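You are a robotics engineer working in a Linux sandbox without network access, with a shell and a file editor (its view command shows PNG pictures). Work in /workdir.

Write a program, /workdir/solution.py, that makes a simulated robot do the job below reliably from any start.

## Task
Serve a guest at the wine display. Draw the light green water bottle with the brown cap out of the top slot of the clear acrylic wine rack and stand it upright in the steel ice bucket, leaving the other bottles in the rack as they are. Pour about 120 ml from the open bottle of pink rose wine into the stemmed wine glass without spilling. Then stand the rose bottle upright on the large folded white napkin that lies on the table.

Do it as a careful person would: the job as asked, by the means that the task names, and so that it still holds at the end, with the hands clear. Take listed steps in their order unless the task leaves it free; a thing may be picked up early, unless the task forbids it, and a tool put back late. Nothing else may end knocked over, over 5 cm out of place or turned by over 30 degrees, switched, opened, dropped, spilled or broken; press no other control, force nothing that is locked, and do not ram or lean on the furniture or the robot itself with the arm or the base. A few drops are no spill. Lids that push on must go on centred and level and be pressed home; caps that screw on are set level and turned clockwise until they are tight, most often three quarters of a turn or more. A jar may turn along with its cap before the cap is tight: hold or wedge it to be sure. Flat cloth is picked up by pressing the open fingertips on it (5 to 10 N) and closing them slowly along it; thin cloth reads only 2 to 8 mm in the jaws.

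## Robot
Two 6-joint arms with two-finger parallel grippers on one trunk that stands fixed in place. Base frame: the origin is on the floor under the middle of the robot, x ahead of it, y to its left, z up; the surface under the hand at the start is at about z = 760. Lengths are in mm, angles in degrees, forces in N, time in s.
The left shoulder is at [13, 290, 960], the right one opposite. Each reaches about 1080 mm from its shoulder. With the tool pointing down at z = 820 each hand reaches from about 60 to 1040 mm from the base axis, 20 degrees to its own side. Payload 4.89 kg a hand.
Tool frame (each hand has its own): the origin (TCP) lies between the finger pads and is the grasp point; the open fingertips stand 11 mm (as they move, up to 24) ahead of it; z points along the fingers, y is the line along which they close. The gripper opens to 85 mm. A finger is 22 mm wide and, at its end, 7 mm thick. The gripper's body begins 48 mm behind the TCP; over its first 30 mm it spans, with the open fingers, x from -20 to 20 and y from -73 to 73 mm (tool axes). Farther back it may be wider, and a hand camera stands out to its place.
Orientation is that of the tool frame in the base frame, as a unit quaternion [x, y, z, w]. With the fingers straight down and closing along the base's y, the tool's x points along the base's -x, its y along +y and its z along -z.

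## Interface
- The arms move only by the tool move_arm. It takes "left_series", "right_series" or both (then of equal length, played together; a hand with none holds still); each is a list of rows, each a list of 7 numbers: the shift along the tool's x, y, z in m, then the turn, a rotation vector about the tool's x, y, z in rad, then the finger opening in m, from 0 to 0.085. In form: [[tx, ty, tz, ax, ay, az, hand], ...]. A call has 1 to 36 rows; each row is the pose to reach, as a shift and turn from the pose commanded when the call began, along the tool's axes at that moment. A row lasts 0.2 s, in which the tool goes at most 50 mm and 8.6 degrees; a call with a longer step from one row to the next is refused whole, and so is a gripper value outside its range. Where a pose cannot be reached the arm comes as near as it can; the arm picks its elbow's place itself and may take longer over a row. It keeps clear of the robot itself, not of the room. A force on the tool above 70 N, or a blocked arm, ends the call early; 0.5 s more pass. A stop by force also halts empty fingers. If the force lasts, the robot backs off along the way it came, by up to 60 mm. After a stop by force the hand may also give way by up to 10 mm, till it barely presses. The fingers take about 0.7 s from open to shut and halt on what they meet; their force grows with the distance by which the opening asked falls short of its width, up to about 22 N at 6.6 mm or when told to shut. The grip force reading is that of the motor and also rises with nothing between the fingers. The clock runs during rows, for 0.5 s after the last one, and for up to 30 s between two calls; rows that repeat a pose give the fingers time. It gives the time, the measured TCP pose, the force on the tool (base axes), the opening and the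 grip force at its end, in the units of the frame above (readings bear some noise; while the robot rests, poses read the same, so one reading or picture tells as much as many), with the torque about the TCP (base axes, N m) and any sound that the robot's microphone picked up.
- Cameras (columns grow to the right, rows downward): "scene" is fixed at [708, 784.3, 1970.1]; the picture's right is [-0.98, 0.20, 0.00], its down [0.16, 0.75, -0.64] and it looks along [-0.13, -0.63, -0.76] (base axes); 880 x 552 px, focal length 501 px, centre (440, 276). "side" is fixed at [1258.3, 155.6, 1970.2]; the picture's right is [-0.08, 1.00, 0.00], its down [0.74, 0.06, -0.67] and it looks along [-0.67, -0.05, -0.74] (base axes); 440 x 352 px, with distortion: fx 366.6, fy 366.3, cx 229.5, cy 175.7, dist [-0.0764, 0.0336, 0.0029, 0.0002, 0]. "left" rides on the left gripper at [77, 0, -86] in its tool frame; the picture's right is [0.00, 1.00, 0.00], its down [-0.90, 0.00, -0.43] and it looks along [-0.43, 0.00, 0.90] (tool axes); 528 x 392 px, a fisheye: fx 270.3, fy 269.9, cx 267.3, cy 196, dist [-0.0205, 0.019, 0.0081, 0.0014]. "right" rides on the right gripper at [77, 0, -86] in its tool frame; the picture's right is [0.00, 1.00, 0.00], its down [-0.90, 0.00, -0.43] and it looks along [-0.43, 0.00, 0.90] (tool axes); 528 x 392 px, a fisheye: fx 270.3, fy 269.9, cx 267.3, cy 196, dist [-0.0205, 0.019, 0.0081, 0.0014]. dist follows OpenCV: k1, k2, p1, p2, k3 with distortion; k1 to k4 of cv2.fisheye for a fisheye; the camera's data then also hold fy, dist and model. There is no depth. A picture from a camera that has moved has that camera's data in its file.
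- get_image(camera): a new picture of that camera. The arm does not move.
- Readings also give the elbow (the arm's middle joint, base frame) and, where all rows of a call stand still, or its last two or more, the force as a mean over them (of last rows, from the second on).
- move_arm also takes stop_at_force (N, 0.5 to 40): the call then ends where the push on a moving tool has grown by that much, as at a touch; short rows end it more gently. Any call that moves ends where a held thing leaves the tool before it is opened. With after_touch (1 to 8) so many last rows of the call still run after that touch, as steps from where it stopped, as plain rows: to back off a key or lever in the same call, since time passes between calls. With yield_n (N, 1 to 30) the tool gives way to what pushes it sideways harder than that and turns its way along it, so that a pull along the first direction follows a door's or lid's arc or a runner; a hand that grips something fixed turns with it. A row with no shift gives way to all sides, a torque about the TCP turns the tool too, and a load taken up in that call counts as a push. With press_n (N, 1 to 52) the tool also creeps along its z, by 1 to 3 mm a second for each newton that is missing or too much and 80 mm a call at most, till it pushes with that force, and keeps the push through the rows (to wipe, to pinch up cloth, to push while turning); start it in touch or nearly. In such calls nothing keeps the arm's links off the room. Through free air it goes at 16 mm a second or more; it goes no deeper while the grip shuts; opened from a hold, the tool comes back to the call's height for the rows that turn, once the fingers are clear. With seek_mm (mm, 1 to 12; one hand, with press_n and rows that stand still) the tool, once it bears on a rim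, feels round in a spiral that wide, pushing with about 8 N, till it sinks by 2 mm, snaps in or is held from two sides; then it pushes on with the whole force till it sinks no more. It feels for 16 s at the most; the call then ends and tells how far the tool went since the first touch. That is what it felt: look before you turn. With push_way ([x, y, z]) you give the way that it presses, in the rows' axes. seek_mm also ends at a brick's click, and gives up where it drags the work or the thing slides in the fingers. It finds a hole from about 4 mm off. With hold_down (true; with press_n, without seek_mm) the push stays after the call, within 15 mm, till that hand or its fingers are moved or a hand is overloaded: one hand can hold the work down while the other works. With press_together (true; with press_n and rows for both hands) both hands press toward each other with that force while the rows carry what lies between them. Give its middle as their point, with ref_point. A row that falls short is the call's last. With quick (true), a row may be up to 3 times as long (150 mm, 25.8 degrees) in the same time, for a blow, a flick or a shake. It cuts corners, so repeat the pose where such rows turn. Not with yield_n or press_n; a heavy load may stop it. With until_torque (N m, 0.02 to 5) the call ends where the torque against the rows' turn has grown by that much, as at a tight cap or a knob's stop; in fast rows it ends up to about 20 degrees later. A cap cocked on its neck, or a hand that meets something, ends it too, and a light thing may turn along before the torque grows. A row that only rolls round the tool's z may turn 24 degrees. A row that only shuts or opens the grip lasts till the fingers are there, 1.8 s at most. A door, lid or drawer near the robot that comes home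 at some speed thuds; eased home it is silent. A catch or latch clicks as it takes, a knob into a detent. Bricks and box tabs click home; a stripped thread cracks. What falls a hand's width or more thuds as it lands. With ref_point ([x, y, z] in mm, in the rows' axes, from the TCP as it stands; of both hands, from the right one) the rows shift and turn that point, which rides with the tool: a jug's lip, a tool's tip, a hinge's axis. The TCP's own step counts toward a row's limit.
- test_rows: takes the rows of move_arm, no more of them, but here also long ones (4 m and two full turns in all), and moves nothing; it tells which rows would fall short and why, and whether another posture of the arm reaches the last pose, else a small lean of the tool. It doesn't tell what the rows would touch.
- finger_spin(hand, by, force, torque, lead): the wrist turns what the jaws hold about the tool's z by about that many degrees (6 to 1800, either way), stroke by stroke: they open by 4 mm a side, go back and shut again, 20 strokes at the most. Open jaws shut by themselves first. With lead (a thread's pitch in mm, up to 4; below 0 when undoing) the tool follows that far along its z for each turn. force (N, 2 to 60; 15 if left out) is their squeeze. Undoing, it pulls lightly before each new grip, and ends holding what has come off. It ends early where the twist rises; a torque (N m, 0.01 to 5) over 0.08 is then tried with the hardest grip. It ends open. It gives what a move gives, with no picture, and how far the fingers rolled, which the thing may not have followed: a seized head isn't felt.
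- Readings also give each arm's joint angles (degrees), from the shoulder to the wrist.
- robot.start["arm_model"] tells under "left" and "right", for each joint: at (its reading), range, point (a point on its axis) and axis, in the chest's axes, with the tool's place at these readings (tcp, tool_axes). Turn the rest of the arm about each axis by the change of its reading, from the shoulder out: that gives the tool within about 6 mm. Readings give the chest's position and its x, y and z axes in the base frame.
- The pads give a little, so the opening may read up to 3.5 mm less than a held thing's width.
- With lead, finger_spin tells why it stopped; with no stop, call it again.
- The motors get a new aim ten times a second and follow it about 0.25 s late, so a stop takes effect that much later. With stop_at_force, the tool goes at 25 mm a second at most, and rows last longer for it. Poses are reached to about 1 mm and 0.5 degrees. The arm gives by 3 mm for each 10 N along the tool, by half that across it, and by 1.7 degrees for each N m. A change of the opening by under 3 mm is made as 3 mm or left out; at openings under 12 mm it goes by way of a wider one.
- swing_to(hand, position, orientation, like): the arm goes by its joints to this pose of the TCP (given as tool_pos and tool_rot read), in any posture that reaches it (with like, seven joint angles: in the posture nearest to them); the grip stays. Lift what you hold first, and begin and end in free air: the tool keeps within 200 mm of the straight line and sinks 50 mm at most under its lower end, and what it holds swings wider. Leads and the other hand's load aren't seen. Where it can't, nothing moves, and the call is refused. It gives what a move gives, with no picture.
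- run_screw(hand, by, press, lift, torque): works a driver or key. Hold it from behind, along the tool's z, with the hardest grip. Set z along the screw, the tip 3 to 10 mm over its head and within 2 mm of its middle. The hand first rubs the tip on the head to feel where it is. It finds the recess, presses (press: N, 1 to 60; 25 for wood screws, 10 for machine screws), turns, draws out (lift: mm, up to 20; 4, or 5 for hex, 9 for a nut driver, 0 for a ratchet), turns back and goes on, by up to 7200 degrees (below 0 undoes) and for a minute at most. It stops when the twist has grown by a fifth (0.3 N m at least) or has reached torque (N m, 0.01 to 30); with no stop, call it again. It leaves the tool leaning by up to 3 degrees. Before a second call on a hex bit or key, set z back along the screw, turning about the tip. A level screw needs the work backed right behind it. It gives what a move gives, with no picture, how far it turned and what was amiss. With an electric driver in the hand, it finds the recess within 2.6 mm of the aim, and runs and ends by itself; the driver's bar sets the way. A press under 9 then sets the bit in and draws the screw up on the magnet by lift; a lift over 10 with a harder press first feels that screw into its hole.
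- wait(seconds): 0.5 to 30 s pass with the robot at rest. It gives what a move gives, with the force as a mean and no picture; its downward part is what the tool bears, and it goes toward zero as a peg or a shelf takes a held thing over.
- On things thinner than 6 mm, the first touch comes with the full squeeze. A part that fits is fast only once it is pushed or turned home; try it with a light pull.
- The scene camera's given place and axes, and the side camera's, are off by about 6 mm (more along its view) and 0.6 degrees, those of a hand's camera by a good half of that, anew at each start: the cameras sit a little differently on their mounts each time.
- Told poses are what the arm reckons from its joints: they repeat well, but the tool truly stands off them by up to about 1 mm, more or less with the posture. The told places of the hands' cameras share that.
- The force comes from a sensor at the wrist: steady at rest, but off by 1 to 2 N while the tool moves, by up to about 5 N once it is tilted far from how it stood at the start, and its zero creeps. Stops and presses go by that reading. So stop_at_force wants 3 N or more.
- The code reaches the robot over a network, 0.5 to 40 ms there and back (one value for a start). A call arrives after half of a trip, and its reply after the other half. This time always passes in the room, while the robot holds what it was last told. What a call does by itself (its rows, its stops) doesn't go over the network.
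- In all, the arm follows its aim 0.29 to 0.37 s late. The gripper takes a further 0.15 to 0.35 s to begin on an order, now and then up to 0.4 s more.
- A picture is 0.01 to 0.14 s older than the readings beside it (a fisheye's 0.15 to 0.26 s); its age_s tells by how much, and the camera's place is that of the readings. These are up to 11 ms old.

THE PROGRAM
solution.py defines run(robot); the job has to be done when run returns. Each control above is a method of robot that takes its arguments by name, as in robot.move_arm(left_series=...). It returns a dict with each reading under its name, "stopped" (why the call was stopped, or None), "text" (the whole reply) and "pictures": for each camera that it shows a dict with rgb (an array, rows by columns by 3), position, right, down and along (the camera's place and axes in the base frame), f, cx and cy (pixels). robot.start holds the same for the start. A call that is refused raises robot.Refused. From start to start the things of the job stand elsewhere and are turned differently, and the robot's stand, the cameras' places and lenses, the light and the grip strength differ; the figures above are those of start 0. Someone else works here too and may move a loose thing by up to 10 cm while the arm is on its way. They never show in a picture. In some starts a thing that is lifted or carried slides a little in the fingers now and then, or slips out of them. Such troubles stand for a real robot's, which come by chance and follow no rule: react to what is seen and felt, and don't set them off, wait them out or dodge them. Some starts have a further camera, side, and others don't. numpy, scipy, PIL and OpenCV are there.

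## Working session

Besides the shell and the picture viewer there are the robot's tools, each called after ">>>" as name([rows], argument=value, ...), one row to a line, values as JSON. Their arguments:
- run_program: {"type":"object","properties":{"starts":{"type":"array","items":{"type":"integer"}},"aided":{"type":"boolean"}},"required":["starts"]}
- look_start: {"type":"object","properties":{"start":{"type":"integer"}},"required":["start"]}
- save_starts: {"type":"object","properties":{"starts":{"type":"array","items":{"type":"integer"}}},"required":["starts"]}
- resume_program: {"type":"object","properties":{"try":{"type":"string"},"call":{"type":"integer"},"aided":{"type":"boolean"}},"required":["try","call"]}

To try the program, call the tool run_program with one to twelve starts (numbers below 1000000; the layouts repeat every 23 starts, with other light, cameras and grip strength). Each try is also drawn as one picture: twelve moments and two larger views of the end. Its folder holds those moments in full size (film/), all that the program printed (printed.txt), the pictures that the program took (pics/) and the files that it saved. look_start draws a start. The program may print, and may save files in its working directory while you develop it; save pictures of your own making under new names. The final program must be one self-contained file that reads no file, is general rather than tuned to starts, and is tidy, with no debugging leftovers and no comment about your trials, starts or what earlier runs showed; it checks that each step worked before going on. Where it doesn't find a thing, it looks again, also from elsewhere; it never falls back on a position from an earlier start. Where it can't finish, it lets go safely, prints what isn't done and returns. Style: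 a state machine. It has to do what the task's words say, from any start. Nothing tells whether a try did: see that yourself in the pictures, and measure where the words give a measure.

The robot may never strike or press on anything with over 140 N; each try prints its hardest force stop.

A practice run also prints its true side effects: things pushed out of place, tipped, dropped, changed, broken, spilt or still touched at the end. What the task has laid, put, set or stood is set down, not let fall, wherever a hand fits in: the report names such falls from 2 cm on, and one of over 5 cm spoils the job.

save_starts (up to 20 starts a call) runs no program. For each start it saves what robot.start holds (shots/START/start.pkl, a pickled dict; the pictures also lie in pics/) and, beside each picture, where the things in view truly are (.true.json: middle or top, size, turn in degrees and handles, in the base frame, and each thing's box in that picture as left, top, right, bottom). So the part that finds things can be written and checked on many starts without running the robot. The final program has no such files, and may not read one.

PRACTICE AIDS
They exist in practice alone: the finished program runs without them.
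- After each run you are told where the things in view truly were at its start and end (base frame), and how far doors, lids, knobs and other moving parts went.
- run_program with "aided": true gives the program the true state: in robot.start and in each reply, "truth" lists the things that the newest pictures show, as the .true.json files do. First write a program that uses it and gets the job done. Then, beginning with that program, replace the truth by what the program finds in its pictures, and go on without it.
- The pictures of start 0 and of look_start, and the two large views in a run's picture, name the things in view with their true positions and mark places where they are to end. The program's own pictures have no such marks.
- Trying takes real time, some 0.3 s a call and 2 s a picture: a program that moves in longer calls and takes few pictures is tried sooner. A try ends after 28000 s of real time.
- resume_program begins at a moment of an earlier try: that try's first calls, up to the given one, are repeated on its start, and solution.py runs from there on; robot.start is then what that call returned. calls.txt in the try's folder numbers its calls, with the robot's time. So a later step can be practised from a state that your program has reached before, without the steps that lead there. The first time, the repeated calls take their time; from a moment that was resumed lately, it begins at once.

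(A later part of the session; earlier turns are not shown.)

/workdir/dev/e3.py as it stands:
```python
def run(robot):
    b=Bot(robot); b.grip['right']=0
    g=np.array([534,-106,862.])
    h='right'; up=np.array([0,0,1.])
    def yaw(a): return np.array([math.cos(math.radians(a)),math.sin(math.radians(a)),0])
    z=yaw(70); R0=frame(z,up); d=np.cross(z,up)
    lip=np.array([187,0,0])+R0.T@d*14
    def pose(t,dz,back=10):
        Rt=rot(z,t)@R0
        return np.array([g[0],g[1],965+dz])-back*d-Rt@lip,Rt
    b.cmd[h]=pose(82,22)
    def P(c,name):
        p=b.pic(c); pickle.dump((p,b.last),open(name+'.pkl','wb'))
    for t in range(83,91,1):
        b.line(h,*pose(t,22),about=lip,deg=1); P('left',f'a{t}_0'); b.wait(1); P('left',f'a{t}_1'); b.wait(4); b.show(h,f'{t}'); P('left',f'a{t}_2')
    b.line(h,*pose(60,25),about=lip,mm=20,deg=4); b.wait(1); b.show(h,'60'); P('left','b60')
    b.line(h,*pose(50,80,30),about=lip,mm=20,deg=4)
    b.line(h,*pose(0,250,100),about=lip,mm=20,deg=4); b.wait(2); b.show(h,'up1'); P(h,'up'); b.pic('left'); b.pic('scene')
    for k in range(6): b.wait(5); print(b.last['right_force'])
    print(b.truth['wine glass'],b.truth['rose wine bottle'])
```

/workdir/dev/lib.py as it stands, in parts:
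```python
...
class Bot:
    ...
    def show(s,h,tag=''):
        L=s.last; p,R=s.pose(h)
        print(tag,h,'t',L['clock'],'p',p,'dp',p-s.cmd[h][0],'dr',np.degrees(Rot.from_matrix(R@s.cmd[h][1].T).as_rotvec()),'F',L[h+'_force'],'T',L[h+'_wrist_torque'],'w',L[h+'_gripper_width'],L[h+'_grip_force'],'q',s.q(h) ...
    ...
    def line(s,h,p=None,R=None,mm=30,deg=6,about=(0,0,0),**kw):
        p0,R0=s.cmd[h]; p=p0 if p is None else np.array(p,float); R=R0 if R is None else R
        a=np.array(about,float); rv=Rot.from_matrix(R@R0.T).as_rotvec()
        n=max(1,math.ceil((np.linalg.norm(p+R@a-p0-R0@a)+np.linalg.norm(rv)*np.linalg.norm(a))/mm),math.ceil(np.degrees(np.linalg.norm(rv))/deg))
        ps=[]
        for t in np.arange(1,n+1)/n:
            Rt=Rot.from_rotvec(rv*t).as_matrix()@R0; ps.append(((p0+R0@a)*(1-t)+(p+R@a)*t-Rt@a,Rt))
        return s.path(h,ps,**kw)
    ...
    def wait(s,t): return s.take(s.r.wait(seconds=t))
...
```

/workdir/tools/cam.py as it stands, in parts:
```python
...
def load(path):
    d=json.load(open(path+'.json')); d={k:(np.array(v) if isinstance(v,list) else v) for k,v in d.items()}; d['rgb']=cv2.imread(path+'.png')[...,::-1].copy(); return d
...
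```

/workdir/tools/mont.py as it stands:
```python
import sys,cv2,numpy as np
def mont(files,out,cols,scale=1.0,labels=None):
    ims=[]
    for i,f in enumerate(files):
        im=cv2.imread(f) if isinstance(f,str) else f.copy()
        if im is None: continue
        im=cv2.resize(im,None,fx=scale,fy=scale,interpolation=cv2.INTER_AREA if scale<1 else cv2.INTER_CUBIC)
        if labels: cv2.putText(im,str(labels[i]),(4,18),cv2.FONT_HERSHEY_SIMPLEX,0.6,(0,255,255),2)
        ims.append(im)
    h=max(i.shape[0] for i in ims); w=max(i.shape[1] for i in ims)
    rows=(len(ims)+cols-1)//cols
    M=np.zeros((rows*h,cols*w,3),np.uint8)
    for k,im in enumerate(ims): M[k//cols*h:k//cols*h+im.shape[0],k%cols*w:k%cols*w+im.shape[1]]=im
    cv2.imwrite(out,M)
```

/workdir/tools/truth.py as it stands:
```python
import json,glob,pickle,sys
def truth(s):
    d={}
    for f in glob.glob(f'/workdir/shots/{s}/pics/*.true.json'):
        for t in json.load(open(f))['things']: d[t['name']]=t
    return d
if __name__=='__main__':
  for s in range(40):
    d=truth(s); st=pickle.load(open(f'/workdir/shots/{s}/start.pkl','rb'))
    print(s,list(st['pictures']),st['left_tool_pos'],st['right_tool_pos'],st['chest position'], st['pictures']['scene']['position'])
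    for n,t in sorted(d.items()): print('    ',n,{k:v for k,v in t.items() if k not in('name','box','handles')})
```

View /workdir/v/a.png

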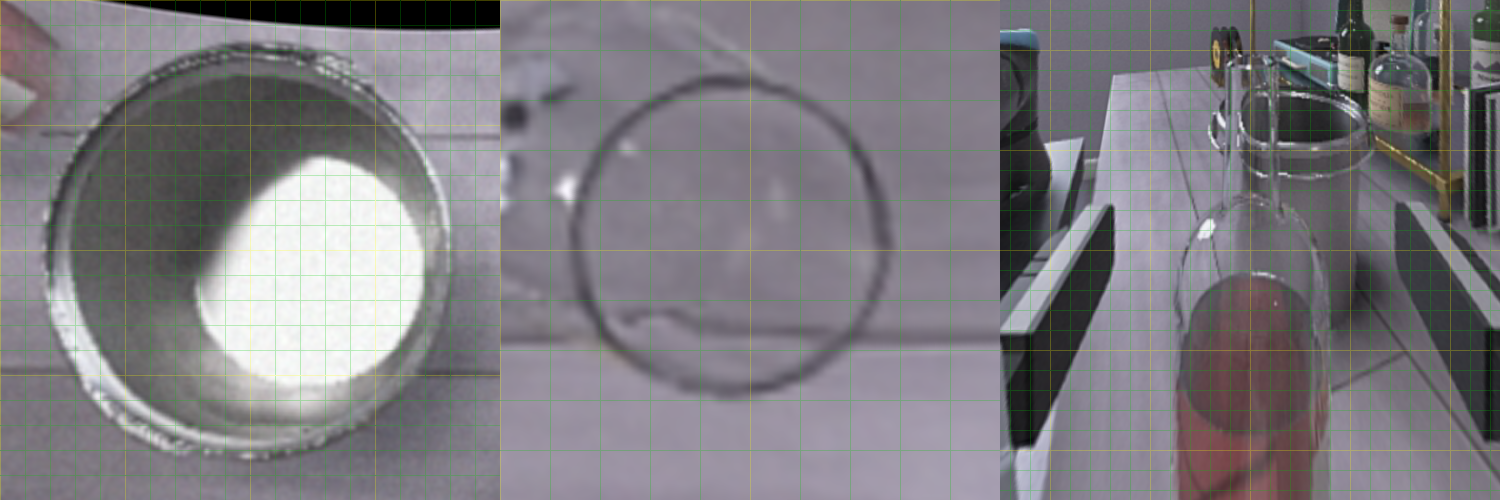

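```bash
cd /workdir; cat > dev/p1_base.py <<'E'
"""Serve a guest at the wine display.

The left hand draws the water bottle out of the rack by its neck and stands it in the
ice bucket. One hand then takes the rose bottle by its body and pours, while the other
hand's camera reads the level in the glass, and stands the bottle on the napkin.
Lengths are in mm, angles in degrees, forces in N and volumes in ml.
"""
import itertools
import math

import cv2
import numpy as np
from scipy import ndimage, optimize
from scipy.spatial.transform import Rotation

HANDS = ("left", "right")
AHEAD, LEFT, UP = np.eye(3)
TABLE = 760.0
PORTION = 120.0

# Sizes of the things of the job; heights count from each thing's foot.
WATER_LENGTH, WATER_RADIUS, CAP_RADIUS = 283.0, 39.0, 16.3
BUCKET_HEIGHT, BUCKET_MOUTH, BUCKET_RADIUS, BUCKET_FLOOR = 190.0, 72.0, 86.0, 4.0
ROSE_HEIGHT, ROSE_RADIUS, ROSE_BORE, ROSE_NECK = 297.0, 38.0, 33.7, 14.0
GLASS_HEIGHT, GLASS_RIM, GLASS_RADIUS = 205.0, 31.3, 41.0
TUMBLER_HEIGHT, TUMBLER_RIM = 92.0, 39.0
NAPKIN_SIDE, NAPKIN_HEIGHT = 162.0, 7.0

WATER_GRIP = 36.0           # the fingers hold the neck this far from the cap's top
ROSE_GRIP = 125.0           # the fingers hold the body this far above its foot
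CARRY_HEIGHT = 1225.0       # the held rose bottle clears everything on the table


class Trouble(Exception):
    """A step did not work."""


# ---------------------------------------------------------------- geometry

def unit(v):
    v = np.asarray(v, float)
    return v / np.linalg.norm(v)


def heading(angle):
    return np.array([math.cos(math.radians(angle)), math.sin(math.radians(angle)), 0.0])


def turn(axis, angle):
    return Rotation.from_rotvec(unit(axis) * math.radians(angle)).as_matrix()


def frame(z, x):
    """Tool axes with the fingers along z and the camera toward x."""
    z = unit(z)
    x = unit(x - z * np.dot(x, z))
    return np.column_stack([x, np.cross(z, x), z])


def at(xy, z):
    return np.array([xy[0], xy[1], z], float)


def apart(a, b):
    return math.hypot(a[0] - b[0], a[1] - b[1])


def between(start, end, count):
    """Poses at even steps after start, up to and including end."""
    spin = Rotation.from_matrix(end[1] @ start[1].T).as_rotvec()
    return [(start[0] + (end[0] - start[0]) * t, Rotation.from_rotvec(spin * t).as_matrix() @ start[1])
            for t in np.arange(1, count + 1) / count]


# ---------------------------------------------------------------- the arms
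# The left arm is the mirror image of the right one. Joint vectors leave out the fixed third joint.

ARM_BASE = np.array([60.0, -420.0, 960.0])
UPPER_ARM, FOREARM, SIDEWAYS, WRIST, TOOL = 425.0, 392.0, 134.0, 100.0, 242.0
JOINT_LOW = np.array([-170.0, -95.0, 2.0, -66.0, -170.0, -175.0])
JOINT_HIGH = np.array([170.0, 112.0, 164.0, 273.0, 170.0, 175.0])
MIRROR = {"right": np.ones(3), "left": np.array([1.0, -1.0, 1.0])}
CAMERA_PLACE = np.array([77.0, 0.0, -86.0])
CAMERA_AXES = np.array([[0.0, 1.0, 0.0], [-0.9016, 0.0, -0.4325], [-0.4325, 0.0, 0.9016]])

# Balls (x, y, z, radius in the tool frame) that cover the gripper and what it may hold.
GRIPPER_BALLS = np.array([[0, 0, -150, 45], [0, 0, -110, 44], [0, 0, -78, 36], [-35, 0, -105, 30],
                          [77, 0, -86, 25], [55, 0, -120, 20], [0, 53, -50, 23], [0, -53, -50, 23],
                          [0, 47, -3, 16], [0, -47, -3, 16]], float)
NO_BALLS = np.zeros((0, 4))
WATER_BALLS = np.array([[0, 0, s - WATER_GRIP, r] for s, r in
                        [(20, 17), (70, 24), (120, 38), (165, 42), (210, 42), (250, 46)]], float)
ROSE_BALLS = np.array([[s - ROSE_GRIP, 0, 0, r] for s, r in
                       [(30, 44), (65, 41), (100, 41), (135, 41), (170, 40), (195, 36),
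                        (235, 15), (255, 15), (270, 15), (286, 15)]], float)


def skeleton(joints):
    """Axes and joint places of the right arm for rows of joint angles."""
    pan, lift, elbow, pitch, yaw, roll = np.radians(np.atleast_2d(joints)).T[..., None]
    out = np.cos(pan) * AHEAD + np.sin(pan) * LEFT
    side = np.cos(pan) * LEFT - np.sin(pan) * AHEAD
    bend = ARM_BASE + UPPER_ARM * (np.sin(lift) * out + np.cos(lift) * UP)
    wrist = bend + FOREARM * (np.sin(lift + elbow) * out + np.cos(lift + elbow) * UP)
    slope = lift + elbow - pitch
    link = np.cos(slope) * out - np.sin(slope) * UP
    z = np.cos(yaw) * side - np.sin(yaw) * (np.sin(slope) * out + np.cos(slope) * UP)
    x = -np.cos(roll) * link - np.sin(roll) * np.cross(z, link)
    tcp = wrist + SIDEWAYS * side + WRIST * link + TOOL * z
    return side, bend, wrist, link, tcp, np.stack([x, np.cross(z, x), z], -1)


def forward(hand, joints):
    *_, tcp, axes = skeleton(joints)
    flip = MIRROR[hand]
    return tcp[0] * flip, axes[0] * np.outer(flip, flip)


def inverse(hand, pose):
    """The postures, at most two, that reach a pose well within the joints' ranges."""
    flip = MIRROR[hand]
    axes = pose[1] * np.outer(flip, flip)
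    z = axes[:, 2]
    hub = pose[0] * flip - TOOL * z - ARM_BASE
    span = math.hypot(hub[0], hub[1])
    if span < SIDEWAYS + 20:
        return []
    pan = math.atan2(hub[1], hub[0]) - math.asin(SIDEWAYS / span)
    out = np.array([math.cos(pan), math.sin(pan), 0.0])
    found = []
    for sign in (1, -1):
        yaw = sign * math.acos(min(1.0, max(-1.0, z[1] * out[0] - z[0] * out[1])))
        slope = math.atan2(-sign * (z @ out), -sign * z[2])
        link = math.cos(slope) * out - math.sin(slope) * UP
        far, high = (hub - WRIST * link) @ out, hub[2] - WRIST * link[2]
        cosine = (far ** 2 + high ** 2 - UPPER_ARM ** 2 - FOREARM ** 2) / (2 * UPPER_ARM * FOREARM)
        if abs(cosine) > 0.97:
            continue
        elbow = math.acos(cosine)
        lift = math.atan2(far, high) - math.atan2(FOREARM * math.sin(elbow), UPPER_ARM + FOREARM * cosine)
        roll = math.atan2(axes[:, 1] @ link, -(axes[:, 0] @ link))
        joints = np.degrees([pan, lift, elbow, lift + elbow - slope, yaw, roll])
        joints[3] = (joints[3] + 76.5) % 360 - 76.5
        if np.all(joints > JOINT_LOW + 3) and np.all(joints < JOINT_HIGH - 3):
            found.append(joints)
    return found


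def wrist_slope(joints):
    """0 where the wrist's link points outward (tool down), 90 where it hangs down (tool level)."""
    return joints[1] + joints[2] - joints[3]


def posture(hand, pose, slope):
    """The posture for a pose whose wrist slope is near the given one, or None."""
    near = [q for q in inverse(hand, pose) if abs(wrist_slope(q) - slope) < 89]
    return near[0] if near else None


def postures(hand, poses, slope):
    """Postures along a path that keeps off the wrist's singular line, or None."""
    path = []
    for pose in poses:
        joints = posture(hand, pose, slope)
        if joints is None or abs(joints[4]) < 10 or (path and joints[4] * path[0][4] < 0):
            return None
        path.append(joints)
    return np.array(path)


SHOULDER_BALLS, FOREARM_BALLS = 7, 7


def arm_balls(hand, joints, load=NO_BALLS):
    """Centres (postures, balls, 3) and radii of balls that cover an arm and its load."""
    side, bend, wrist, link, tcp, axes = skeleton(joints)
    hub = wrist + SIDEWAYS * side
    parts = [(ARM_BASE + 0 * side, 68)]
    parts += [(ARM_BASE + (bend - ARM_BASE) * t + 138 * side, 62) for t in np.linspace(0, 1, SHOULDER_BALLS - 1)]
    parts += [(bend + (wrist - bend) * t + 7 * side, 62 if t == 0 else 46) for t in np.linspace(0, 1, FOREARM_BALLS)]
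    parts += [(wrist + 70 * side, 45), (hub - 15 * link, 46), (hub + 50 * link, 44),
              (hub + WRIST * link - 15 * axes[..., 2], 46), (hub + WRIST * link + 45 * axes[..., 2], 44)]
    held = np.vstack([GRIPPER_BALLS, load * np.append(MIRROR[hand], 1)])
    centres = np.concatenate([np.stack([p for p, _ in parts], 1),
                              tcp[:, None] + np.einsum("nij,kj->nki", axes, held[:, :3])], 1)
    return centres * MIRROR[hand], np.append([r for _, r in parts], held[:, 3])


# ---------------------------------------------------------------- free space

class Space:
    """Obstacles as upright cylinders (x, y, radius, top), boxes and balls."""

    def __init__(self):
        self.cylinders = [(-70, 0, 45, 1500), (60, 420, 78, 1000), (60, -420, 78, 1000)]
        self.boxes = [((-120, -540, 0), (185, 540, 797)), ((185, -2000, 0), (2000, 2000, TABLE + 42)),
                      ((-2000, -2000, 0), (2000, -780, 1500))]
        self.balls = np.array([[-45.0, 0.0, 1545.0, 115.0]])

    def add_balls(self, centres, radii):
        radii = np.broadcast_to(radii, centres.shape[:-1])
        self.balls = np.vstack([self.balls, np.column_stack([centres.reshape(-1, 3), radii.ravel()])])
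        return self

    def distance(self, points):
        gaps = [(np.linalg.norm(points[..., None, :] - self.balls[:, :3], axis=-1) - self.balls[:, 3]).min(-1)]
        for x, y, radius, top in self.cylinders:
            aside, above = np.hypot(points[..., 0] - x, points[..., 1] - y) - radius, points[..., 2] - top
            gaps.append(np.hypot(np.maximum(aside, 0), np.maximum(above, 0)) + np.minimum(np.maximum(aside, above), 0))
        for low, high in self.boxes:
            beyond = np.maximum(np.subtract(low, points), points - high)
            gaps.append(np.linalg.norm(np.maximum(beyond, 0), axis=-1) + np.minimum(beyond.max(-1), 0))
        return np.min(gaps, 0)

    def clearance(self, hand, joints, load=NO_BALLS, standing=False):
        """The least gap of an arm, in these postures, to the obstacles and to itself.

        A load that is standing is about to be lifted or set down and is left out.
        """
        centres, radii = arm_balls(hand, joints, NO_BALLS if standing else load)
        least = (self.distance(centres[:, 3:]) - radii[3:]).min()
        wrist = SHOULDER_BALLS + FOREARM_BALLS
        for near, far in ((slice(0, SHOULDER_BALLS), slice(wrist - 1, None)),
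                          (slice(SHOULDER_BALLS, wrist - 2), slice(wrist + 5, None))):
            gaps = np.linalg.norm(centres[:, near, None] - centres[:, None, far], axis=-1)
            least = min(least, (gaps - radii[near, None] - radii[far]).min())
        return float(least)

    def swing_clearance(self, hand, start, end, load=NO_BALLS):
        count = 2 + int(np.abs(end - start).max() / 4)
        return self.clearance(hand, np.linspace(start, end, count), load)
E
cat > dev/p3_plan.py <<'E'


# ---------------------------------------------------------------- plans

STANDOFF = 62.0             # the open fingertips are clear of the rose bottle this far back
ENOUGH_ROOM = 45.0
LEAST_ROOM = 6.0
POUR_FROM = 64.0            # beyond this tilt the bottle turns about its lip


def other(hand):
    return "left" if hand == "right" else "right"


def comfort(path):
    """A small bonus for postures far from a folded elbow and from the singular wrist."""
    return (-0.5 * max(0.0, path[:, 2].max() - 145) - 0.4 * max(0.0, 25 - np.abs(path[:, 4]).min())
            - 0.3 * max(0.0, np.abs(path[:, 4]).max() - 140))


def side_poses(spot, angle, foot=TABLE):
    """Poses for a side grip on the rose bottle: above the standoff, standoff, grip, lifted."""
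    axes = frame(heading(angle), UP)
    grip = at(spot, foot + ROSE_GRIP)
    back = grip - STANDOFF * axes[:, 2]
    return [(at(back, CARRY_HEIGHT), axes), (back, axes), (grip, axes), (at(spot, CARRY_HEIGHT), axes)]


def plan_side_grip(space, hand, spot, prefer=None):
    """The best (merit, heading) from which a hand takes or leaves the rose bottle at a spot."""
    options = []
    for angle in range(-180, 180, 5):
        above, back, grip, lifted = side_poses(spot, angle)
        path = postures(hand, [above] + between(above, back, 6) + [grip] + between(grip, lifted, 6), 90)
        if path is None:
            continue
        room = space.clearance(hand, path)
        if room >= LEAST_ROOM:
            detour = 0 if prefer is None else abs((angle - prefer + 180) % 360 - 180)
            options.append((min(room, ENOUGH_ROOM) + comfort(path) - 0.05 * detour, angle))
    return max(options, default=None)


class Pour:
    """The rose bottle's way from upright to pouring, by a roll of the wrist."""

    def __init__(self, glass, angle, way, reach=ROSE_HEIGHT - ROSE_GRIP):
        self.glass, self.angle, self.way, self.reach = np.array(glass), angle, way, reach
        self.upright = frame(heading(angle), UP)
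        self.toward = way * np.cross(heading(angle), UP)

    def lip(self, tilt):
        return at(self.glass, TABLE + GLASS_HEIGHT + 19 + 0.45 * max(0.0, 85 - tilt)) - 5 * self.toward

    def pose(self, tilt):
        axes = turn(heading(self.angle), self.way * tilt) @ self.upright
        if tilt < POUR_FROM:
            place = self.pose(POUR_FROM)[0]
            return at(place, place[2] + (CARRY_HEIGHT - place[2]) * (1 - tilt / POUR_FROM)), axes
        lip = self.reach * AHEAD + ROSE_NECK * (self.upright.T @ self.toward)
        return self.lip(tilt) - axes @ lip, axes

    def path(self, hand):
        return postures(hand, [self.pose(tilt) for tilt in (0, 16, 32, 44, 54, POUR_FROM, 80, 96)], 90)


def plan_pours(space, hand, glass, prefer=None):
    """Ways to pour into the glass as (merit, Pour), the best first."""
    options = []
    for angle, way in itertools.product(range(-180, 180, 6), (1, -1)):
        pour = Pour(glass, angle, way)
        path = pour.path(hand)
        if path is None:
            continue
        room = space.clearance(hand, path, ROSE_BALLS)
        if room >= LEAST_ROOM:
            detour = 0 if prefer is None else abs((angle - prefer + 180) % 360 - 180)
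            options.append((min(room, ENOUGH_ROOM) + comfort(path) - 0.03 * detour, pour))
    return sorted(options, key=lambda option: -option[0])


def camera_pose(target, bearing, elevation, distance, roll=0.0, raised=0.0):
    """The tool pose whose camera sees the target, raised degrees above the picture's middle."""
    back = math.cos(math.radians(elevation)) * heading(bearing) + math.sin(math.radians(elevation)) * UP
    right = heading(bearing + 90)
    axes = turn(back, roll) @ np.column_stack([right, np.cross(-back, right), -back])
    axes = axes @ turn(AHEAD, -raised) @ CAMERA_AXES
    return target + distance * back - axes @ CAMERA_PLACE, axes


def plan_watch(space, hand, pour, pour_balls):
    """The best (merit, posture) from which a hand's camera sees the wine rise in the glass."""
    bowl = at(pour.glass, TABLE + 140)
    blocking = Space().add_balls(*pour_balls)
    blocking.cylinders += space.cylinders
    blocking.boxes += space.boxes[3:]
    crowded = Space().add_balls(*pour_balls)
    crowded.balls = np.vstack([crowded.balls, space.balls])
    crowded.cylinders, crowded.boxes = space.cylinders + [(*pour.glass, GLASS_RADIUS, TABLE + GLASS_HEIGHT)], space.boxes
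    options = []
    for bearing, elevation in itertools.product(range(0, 360, 15), (24, 32, 40, 48)):
        back = unit(camera_pose(bowl, bearing, elevation, 1000)[0] - bowl)
        sight = blocking.distance(bowl + np.outer(np.arange(90, 330, 30), back)).min()
        across = abs(float(heading(bearing) @ pour.toward))
        if sight < 45 or across > 0.87:
            continue
        for distance, roll in itertools.product((250, 320, 400), (0, 60, -60)):
            for joints in inverse(hand, camera_pose(bowl, bearing, elevation, distance, roll)):
                room = crowded.clearance(hand, joints) if abs(wrist_slope(joints)) < 120 else 0
                if room >= 25:
                    options.append((min(room, 60) + 0.5 * min(sight, 70) - 0.12 * distance - 0.9 * elevation
                                    - 15 * across - 0.03 * abs(roll), joints))
    return max(options, key=lambda option: option[0], default=None)


def plan_swing(space, hand, start, goal, load=NO_BALLS):
    """Postures to pass through from start to goal. A load keeps its attitude on the way."""
    need = min(30.0, 0.8 * space.clearance(hand, np.array([start, goal]), load))

    def free(route):
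        return all(space.swing_clearance(hand, a, b, load) >= need for a, b in zip([start] + route, route))

    def shifted(joints, shift):
        place, axes = forward(hand, joints)
        return posture(hand, (place + shift, axes), wrist_slope(joints))

    if free([goal]):
        return [goal]
    random = np.random.default_rng(0)
    for attempt in range(600):
        spread = min(1.0, 0.2 + attempt / 150)
        shifts = random.uniform((-250, -200, 0), (100, 200, 400), (2, 3)) * spread
        ends = [start, goal] if attempt % 2 else [start + (goal - start) * random.uniform(0, 1)]
        route = [shifted(joints, shift) for joints, shift in zip(ends, shifts)]
        if all(joints is not None for joints in route) and free(route + [goal]):
            return route + [goal]
    raise Trouble(f"there is no free way for the {hand} arm")
E
cat > tools/plantest.py <<'E'
import sys,time; sys.path.insert(0,'/workdir/tools')
from truth import truth
exec(open('/workdir/dev/p1_base.py').read()); exec(open('/workdir/dev/p3_plan.py').read())
def space_for(w,bucket,glass,rose):
    s=Space(); cx,cy=w[0]-143,w[1]
    s.boxes+=[((cx-14,cy-200,0),(2000,cy+200,1335)),((cx-8,cy+195,0),(2000,2000,1620))]
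    s.cylinders+=[(*bucket,86,950),(*bucket,34,1000),(*bucket,22,1047),(w[0]-266,w[1]-407,42,852)]
    if glass is not None: s.cylinders.append((*glass,41,965))
    if rose is not None: s.cylinders+=[(*rose,38,985),(*rose,16,1057)]
    return s
rng=np.random.default_rng(1)
for n in [*range(21),22]:
  for rep in range(int(sys.argv[1])):
    d=truth(n); w,r,b,g,k=[np.array((d[x].get('centre') or d[x].get('top'))[:2]) for x in ['mineral water bottle','rose wine bottle','wine bucket','wine glass','folded napkin']]
    if rep:
        while True:
            th=[r.copy(),b.copy(),g.copy(),k.copy()]; i=rng.integers(4); th[i]+=heading(rng.uniform(0,360))[:2]*rng.uniform(40,100); R=[38,86,41,100]
            if all(apart(th[i],th[j])>R[i]+R[j]+5 for j in range(4) if j!=i) and th[i][0]-R[i]>w[0]-620 and th[i][0]+R[i]<w[0]-143: break
        r,b,g,k=th
    t=time.time(); out=[]
    for h in ('right','left'):
        gp=plan_side_grip(space_for(w,b,g,None),h,r); pp=plan_pours(space_for(w,b,None,None),h,g); kp=plan_side_grip(space_for(w,b,g,None),h,k); wp=None
        for m,p in pp[:1]:
            wp=plan_watch(space_for(w,b,None,None),other(h),p,arm_balls(h,p.path(h)[2:],ROSE_BALLS))
        out.append((h[0],gp and (round(gp[0]),gp[1]),pp and (round(pp[0][0]),pp[0][1].angle,pp[0][1].way),kp and (round(kp[0]),kp[1]),wp and (round(wp[0]),wp[1].round().astype(int).tolist())))
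        if gp and pp and kp and wp: break
    if rep==0 or len(out)>1: print(n,rep,out,round(time.time()-t,1), (r.round(),b.round(),g.round(),k.round()) if len(out)>1 else '')
E
python3 tools/plantest.py 5
```

```text
0 0 [('r', (18, 65), (43, -6, -1), (18, 125), (39, [33, 5, 135, 41, -85, -54]))] 0.8 
1 0 [('r', (18, 130), (43, 0, -1), (18, 140), (36, [29, 4, 137, 41, -97, -52]))] 0.7 
2 0 [('r', (23, 45), (43, -12, -1), (18, 155), (33, [65, 15, 130, 58, -140, -2]))] 0.5 
3 0 [('r', (18, 125), (43, 138, 1), (18, 175), (26, [61, 11, 137, 59, -136, -2]))] 0.4 
3 2 [('r', (18, 125), (43, -6, -1), (18, 175), None), ('l', (18, -25), (43, -24, -1), (18, -45), None)] 0.8 (array([308., -38.]), array([475., 161.]), array([570.,  53.]), array([ 382., -295.]))
4 0 [('r', (18, 45), (43, -24, -1), (18, 105), (25, [37, 14, 132, 57, -97, 0]))] 0.6 
4 2 [('r', None, (43, -24, -1), (18, 105), (8, [39, 14, 142, 229, 91, 130])), ('l', None, (43, -24, -1), (18, -25), None)] 0.9 (array([483.,  42.]), array([413., 150.]), array([ 624., -104.]), array([ 355., -189.]))
5 0 [('r', (18, 140), (30, 78, 1), (18, 170), (11, [-17, 18, 119, 93, 13, -7]))] 0.5 
6 0 [('r', None, (43, -18, -1), (18, 165), (6, [43, 6, 134, 205, 93, 135])), ('l', (5, -105), (43, -18, -1), (18, -25), (-11, [-24, 39, 78, 46, 33, 69]))] 1.0 (array([606.,   3.]), array([426.,  37.]), array([ 601., -134.]), array([ 387., -232.]))
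6 1 [('r', None, (43, -18, -1), (18, 165), (6, [43, 6, 134, 205, 93, 135])), ('l', (18, -55), (43, -18, -1), (18, -25), (-11, [-24, 39, 78, 46, 33, 69]))] 0.9 (array([634.,  60.]), array([426.,  37.]), array([ 601., -134.]), array([ 387., -232.]))
6 3 [('r', None, (43, -24, -1), (18, 165), (23, [1, 42, 113, 195, 13, 77])), ('l', (5, -105), (24, -6, -1), (18, -25), None)] 1.1 (array([606.,   3.]), array([426.,  37.]), array([662., -86.]), array([ 387., -232.]))
7 0 [('r', (18, 155), (43, 0, -1), (18, 165), (41, [43, 14, 124, 38, -110, -50]))] 0.9 
8 0 [('r', (18, 150), (43, 60, 1), (18, 155), (-16, [-20, 0, 125, 134, 25, 146]))] 0.5 
9 0 [('r', (18, 60), (43, 132, 1), (18, 170), (22, [40, 1, 140, 39, -122, 60]))] 0.7 
9 3 [('r', (18, 60), (43, 132, 1), (18, 170), None), ('l', (10, 20), (43, -42, -1), (18, -30), (19, [-7, 21, 131, 154, 10, 145]))] 1.0 (array([562., -21.]), array([438., 231.]), array([517.,  94.]), array([ 321., -219.]))
10 0 [('r', (18, 135), (43, -6, -1), (18, 145), (29, [45, 5, 130, 34, -112, -49]))] 0.6 
11 0 [('r', (18, -140), (40, 96, 1), (18, 175), (21, [22, 25, 100, 15, -61, 40]))] 0.7 
12 0 [('r', (20, 55), (43, 48, 1), (18, 170), None), ('l', (18, -145), (43, -48, -1), (18, -25), (25, [-24, 13, 123, 76, 19, 82]))] 0.9 (array([233., 210.]), array([523., 177.]), array([504., -36.]), array([ 330., -195.]))
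12 1 [('r', (20, 55), (43, 30, 1), (18, 170), None), ('l', (18, -125), (43, -48, -1), (18, -25), (25, [-24, 13, 123, 76, 19, 82]))] 1.0 (array([233., 210.]), array([553., 272.]), array([504., -36.]), array([ 330., -195.]))
12 2 [('r', (20, 55), (43, 60, 1), (18, 170), None), ('l', (18, -145), (43, -36, -1), (18, -25), (27, [-13, 20, 111, 67, 23, 78]))] 0.8 (array([233., 210.]), array([523., 177.]), array([454.,  25.]), array([ 330., -195.]))
12 3 [('r', (20, 55), (43, 48, 1), (18, 165), None), ('l', (18, -145), (43, -48, -1), (18, -50), (25, [-24, 13, 123, 76, 19, 82]))] 0.9 (array([233., 210.]), array([523., 177.]), array([504., -36.]), array([ 284., -152.]))
13 0 [('r', (18, 140), (43, 12, 1), (18, -175), None), ('l', (18, -15), (43, -54, -1), (18, -50), (17, [-28, 14, 128, 110, 11, 111]))] 0.8 (array([430., -97.]), array([433., 336.]), array([622., -89.]), array([ 318., -288.]))
13 3 [('r', (18, 140), (43, 12, 1), (18, 175), None), ('l', (18, -15), (43, -54, -1), (18, -50), (17, [-28, 14, 128, 110, 11, 111]))] 0.7 (array([430., -97.]), array([433., 336.]), array([622., -89.]), array([ 374., -288.]))
13 4 [('r', (18, 140), (43, 54, 1), (18, -175), None), ('l', (18, -15), (43, -54, -1), (18, -50), (17, [-28, 14, 128, 110, 11, 111]))] 0.6 (array([430., -97.]), array([478., 274.]), array([622., -89.]), array([ 318., -288.]))
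14 0 [('r', (18, 55), (43, 72, 1), (18, 175), None), ('l', (17, -10), (43, -30, -1), (18, -35), (-38, [2, 12, 108, 116, 32, 128]))] 0.8 (array([361.,  93.]), array([539., 274.]), array([520.,  79.]), array([ 320., -167.]))
14 1 [('r', (18, 145), (43, 72, 1), (18, 175), None), ('l', (17, -20), (43, -30, -1), (18, -35), (-38, [2, 12, 108, 116, 32, 128]))] 0.8 (array([319.,  48.]), array([539., 274.]), array([520.,  79.]), array([ 320., -167.]))
14 2 [('r', (18, 70), (43, 72, 1), (18, 175), None), ('l', (18, -100), (43, -30, -1), (18, -35), (-38, [2, 12, 108, 116, 32, 128]))] 0.7 (array([313., 142.]), array([539., 274.]), array([520.,  79.]), array([ 320., -167.]))
14 3 [('r', (18, 55), (43, 36, 1), (18, 175), None), ('l', (17, -10), (43, -30, -1), (18, -35), (-38, [2, 12, 108, 116, 32, 128]))] 0.7 (array([361.,  93.]), array([576., 312.]), array([520.,  79.]), array([ 320., -167.]))
14 4 [('r', (18, 45), (43, 72, 1), (18, 175), None), ('l', (18, -105), (43, -30, -1), (18, -35), (-38, [2, 12, 108, 116, 32, 128]))] 0.7 (array([294., 150.]), array([539., 274.]), array([520.,  79.]), array([ 320., -167.]))
15 0 [('r', (18, 30), (43, 102, 1), (18, 140), (16, [49, 5, 129, 33, -116, 58]))] 0.4 
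15 3 [('r', (18, 30), (43, 48, 1), (18, 140), None), ('l', (18, -20), (43, -66, -1), (18, -50), (27, [-43, 8, 128, 72, 23, 78]))] 0.9 (array([301.,  27.]), array([417., 209.]), array([ 545., -160.]), array([ 306., -374.]))
15 4 [('r', (18, 30), (33, 66, 1), (18, 140), None), ('l', (18, -20), (31, -54, -1), (18, -50), None)] 0.6 (array([301.,  27.]), array([417., 209.]), array([ 604., -123.]), array([ 306., -374.]))
16 0 [('r', (18, 135), (43, 72, 1), (18, 165), (2, [-25, 9, 119, 70, 12, 31]))] 0.3 
16 3 [('r', (18, 70), (43, 6, 1), (18, 165), None), ('l', (18, -15), (43, -54, -1), (18, -35), (18, [-23, 24, 106, 72, 19, 84]))] 0.7 (array([399.,  58.]), array([383., 274.]), array([602., -69.]), array([ 359., -232.]))
17 0 [('r', (18, 50), (43, 60, 1), (18, 110), (-2, [2, 34, 108, 85, -3, 33]))] 0.5 
18 0 [('r', (18, 15), (43, 18, 1), (18, 165), None), ('l', (18, -25), (43, -42, -1), (18, -40), (6, [-30, 37, 87, 50, 39, 66]))] 0.8 (array([368., -13.]), array([429., 200.]), array([ 578., -239.]), array([ 392., -331.]))
18 1 [('r', (18, 15), (43, 18, 1), (18, 60), None), ('l', (18, -25), (43, -42, -1), (18, -70), (6, [-30, 37, 87, 50, 39, 66]))] 0.9 (array([368., -13.]), array([429., 200.]), array([ 578., -239.]), array([ 430., -347.]))
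18 2 [('r', (18, 20), (43, 18, 1), (18, 165), None), ('l', (18, -20), (43, -42, -1), (18, -40), (6, [-30, 37, 87, 50, 39, 66]))] 1.0 (array([339.,  22.]), array([429., 200.]), array([ 578., -239.]), array([ 392., -331.]))
18 3 [('r', (18, 120), (43, 18, 1), (18, 165), None), ('l', (18, -35), (43, -42, -1), (18, -40), (6, [-30, 37, 87, 50, 39, 66]))] 1.0 (array([323., -46.]), array([429., 200.]), array([ 578., -239.]), array([ 392., -331.]))
19 0 [('r', (18, 30), (44, 42, 1), (18, 145), (-38, [7, 1, 107, 89, 34, 110]))] 0.5 
19 1 [('r', (18, 30), (44, 42, 1), (18, 145), None), ('l', (17, -20), (45, -96, -1), None, (40, [-29, 11, 128, 61, 52, -46]))] 1.0 (array([274.,  46.]), array([431., -20.]), array([ 323., -127.]), array([ 306., -421.]))
20 0 [('r', (18, 40), (43, 60, 1), (18, 150), (-38, [-4, -2, 118, 128, 32, 147]))] 0.5 
22 0 [('r', (18, 150), (43, -18, -1), (18, 105), (32, [28, -2, 136, 35, -81, -55]))] 0.5 
```

```bash
cd /workdir; python3 - <<'E'
s=open('dev/e3.py').read()
a=s.index("    for t in range(83,91,1)")
s=s[:a]+'''    def upright(name):
        b.line(h,*pose(60,25),about=lip,mm=20,deg=4); b.line(h,*pose(50,80,30),about=lip,mm=20,deg=4)
        b.line(h,*pose(0,250,100),about=lip,mm=20,deg=4); P(h,name+'_0'); b.wait(3); P(h,name)
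        b.line(h,*pose(50,80,30),about=lip,mm=20,deg=4); b.line(h,*pose(60,25),about=lip,mm=20,deg=4)
    P(h,'t82'); upright('up0')
    for t in (66,72,78,81):
        b.line(h,*pose(t,22),about=lip,deg=2); P(h,f'v0_{t}_0'); b.wait(2); P(h,f'v0_{t}')
    b.line(h,*pose(86.5,22),about=lip,deg=1)
    for k in range(8): P(h,f'p{k}'); b.wait(1.5); b.show(h,f'p{k}')
    P(h,'p8')
    for t in (81,72):
        b.line(h,*pose(t,22),about=lip,deg=3); b.wait(2); P(h,f'v1_{t}')
    upright('up1'); P('left','g1')
    b.line(h,*pose(88.5,22),about=lip,deg=2)
    for k in range(6): P(h,f'q{k}'); b.wait(1.5)
    P(h,'q6')
    for t in (81,72):
        b.line(h,*pose(t,22),about=lip,deg=3); b.wait(2); P(h,f'v2_{t}')
    upright('up2'); P('left','g2')
'''
open('dev/e4.py','w').write(s)
E
cat dev/lib.py dev/e4.py > solution.py
```

```text
(no output)
```

>>> resume_program(try="005_start15", call=70)

```text
start 15: the program ran to its end; ended at 204 s after 87 calls; force stops 0; side effects: travel rose tipped; travel rose is still touched; picture: runs/007_start15/film.png
truly, at the start (base frame, mm): mineral water bottle middle [796.0, -3.0, 1203.0], turned 90.0 degrees; wine bucket top [417.0, 209.0, 764.0], turned -26.0 degrees; rose wine bottle middle [301.0, 27.0, 908.0], turned 86.0 degrees; wine glass middle [534.0, -106.0, 862.0], turned 102.0 degrees; folded napkin middle [306.0, -374.0, 763.0], turned -3.0 degrees; bottle opener middle [750.0, 325.0, 1247.0], turned -15.0 degrees; screw cap middle [653.0, 74.0, 1127.0], turned 90.0 degrees; screw cap middle [662.0, -3.0, 1202.0], turned 90.0 degrees; bottle stopper middle [735.0, 365.0, 1009.0], turned -102.0 degrees; wooden block sign middle [730.0, 530.0, 1265.0], turned -86.0 degrees; bottle stopper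 middle [730.0, 485.0, 1073.0], turned -80.0 degrees; ice bucket handle middle [390.0, 157.0, 927.0], turned to 93.0 degrees (shut 93.0, open -93.0); foil capsule middle [669.0, -79.0, 979.0], turned 90.0 degrees; foil capsule middle [684.0, -3.0, 1051.0], turned 90.0 degrees; white wine bottle middle [798.0, 74.0, 1128.0], turned 90.0 degrees; ice bucket middle [417.0, 209.0, 855.0], turned -26.0 degrees
truly, at the end (base frame, mm): mineral water bottle middle [796.0, -3.0, 1203.0], turned 90.0 degrees; rose wine bottle middle [397.0, -56.0, 928.0], turned 78.0 degrees; wine glass middle [534.0, -106.0, 862.0], turned 102.0 degrees; folded napkin middle [306.0, -374.0, 763.0], turned -3.0 degrees; ice bucket handle middle [390.0, 157.0, 927.0], turned to 93.0 degrees (shut 93.0, open -93.0); screw cap middle [653.0, 74.0, 1127.0], turned 90.0 degrees; foil capsule middle [684.0, -3.0, 1051.0], turned 90.0 degrees; screw cap middle [671.0, -3.0, 900.0], turned 90.0 degrees; foil capsule middle [669.0, -79.0, 979.0], turned 90.0 degrees; ice bucket middle [417.0, 209.0, 855.0], turned -26.0 degrees; screw cap middle [662.0, -3.0, 1202.0], turned 90.0 degrees; dip dish middle [520.0, -260.0, 780.0], turned -90.0 degrees; booklet middle [766.0, 178.0, 855.0], turned 0.0 degrees; wine list middle [774.0, 163.0, 855.0], its own corners [[683.0, 164.0, 764.0], [865.0, 164.0, 764.0], [865.0, 166.0, 946.0], [683.0, 167.0, 946.0]], 4% lying open; booklet middle [772.0, 192.0, 855.0], turned 0.0 degrees; gold-topped wine bottle middle [807.0, -3.0, 1051.0], turned 90.0 degrees
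truly, parts that move: ice bucket handle turns from 93 (shut) to -93 (open) degrees: 93 at the start, 93 to 93 on the way, 93 at the end
p0 right t 125.9 p [348.7 -38.7 989.3] dp [ 0.29 -0.25 -0.26] dr [-0.04 -0.03 -0.12] F [-0.3, 0.3, -9.6] T [-0.04, -0.01, -0.11] w 75.6 40.3 q [  5.  -6. 144.  48. -26.  86.]
p1 right t 127.9 p [348.7 -38.7 989.3] dp [ 0.29 -0.25 -0.26] dr [-0.04 -0.03 -0.12] F [-0.3, 0.4, -9.4] T [-0.04, -0.02, -0.11] w 75.6 40.6 q [  5.  -6. 144.  48. -26.  86.]
p2 right t 130.0 p [348.7 -38.7 989.3] dp [ 0.29 -0.25 -0.26] dr [-0.04 -0.03 -0.12] F [-0.6, 0.4, -9.5] T [-0.01, -0.03, -0.15] w 75.6 40.5 q [  5.  -6. 144.  48. -26.  86.]
p3 right t 132.0 p [348.7 -38.7 989.3] dp [ 0.29 -0.25 -0.26] dr [-0.04 -0.03 -0.12] F [-0.6, 0.3, -9.2] T [-0.05, -0.02, -0.15] w 75.6 40.7 q [  5.  -6. 144.  48. -26.  86.]
p4 right t 134.0 p [348.7 -38.7 989.3] dp [ 0.29 -0.25 -0.26] dr [-0.04 -0.03 -0.12] F [-0.4, 0.2, -9.3] T [-0.03, -0.03, -0.12] w 75.6 40.5 q [  5.  -6. 144.  48. -26.  86.]
p5 right t 136.0 p [348.7 -38.7 989.3] dp [ 0.29 -0.25 -0.26] dr [-0.04 -0.03 -0.12] F [-0.5, 0.1, -9.2] T [-0.04, -0.02, -0.12] w 75.6 41.0 q [  5.  -6. 144.  48. -26.  86.]
p6 right t 138.1 p [348.7 -38.7 989.3] dp [ 0.29 -0.25 -0.26] dr [-0.04 -0.03 -0.12] F [-0.5, 0.3, -9.2] T [-0.03, -0.02, -0.14] w 75.6 41.2 q [  5.  -6. 144.  48. -26.  86.]
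p7 right t 140.1 p [348.7 -38.7 989.3] dp [ 0.29 -0.25 -0.26] dr [-0.04 -0.03 -0.12] F [-0.5, 0.3, -9.1] T [-0.03, -0.02, -0.13] w 75.6 40.7 q [  5.  -6. 144.  48. -26.  86.]
```

```bash
cd /workdir; python3 - <<'E'
import sys,glob,pickle,cv2; sys.path.insert(0,'tools')
from mont import mont
D=sorted(glob.glob('runs/*'))[-1]; print(D)
def im(n): return pickle.load(open(f'{D}/{n}.pkl','rb'))[0]['rgb'][...,::-1].copy()
N=['v0_66','v0_72','v0_81','p0','p4','p8','v1_72','up1','q6','v2_72']
mont([im(n)[:,110:430] for n in N],'v/a.png',5,1.0,N)
E
```

```text
runs/007_start15
```

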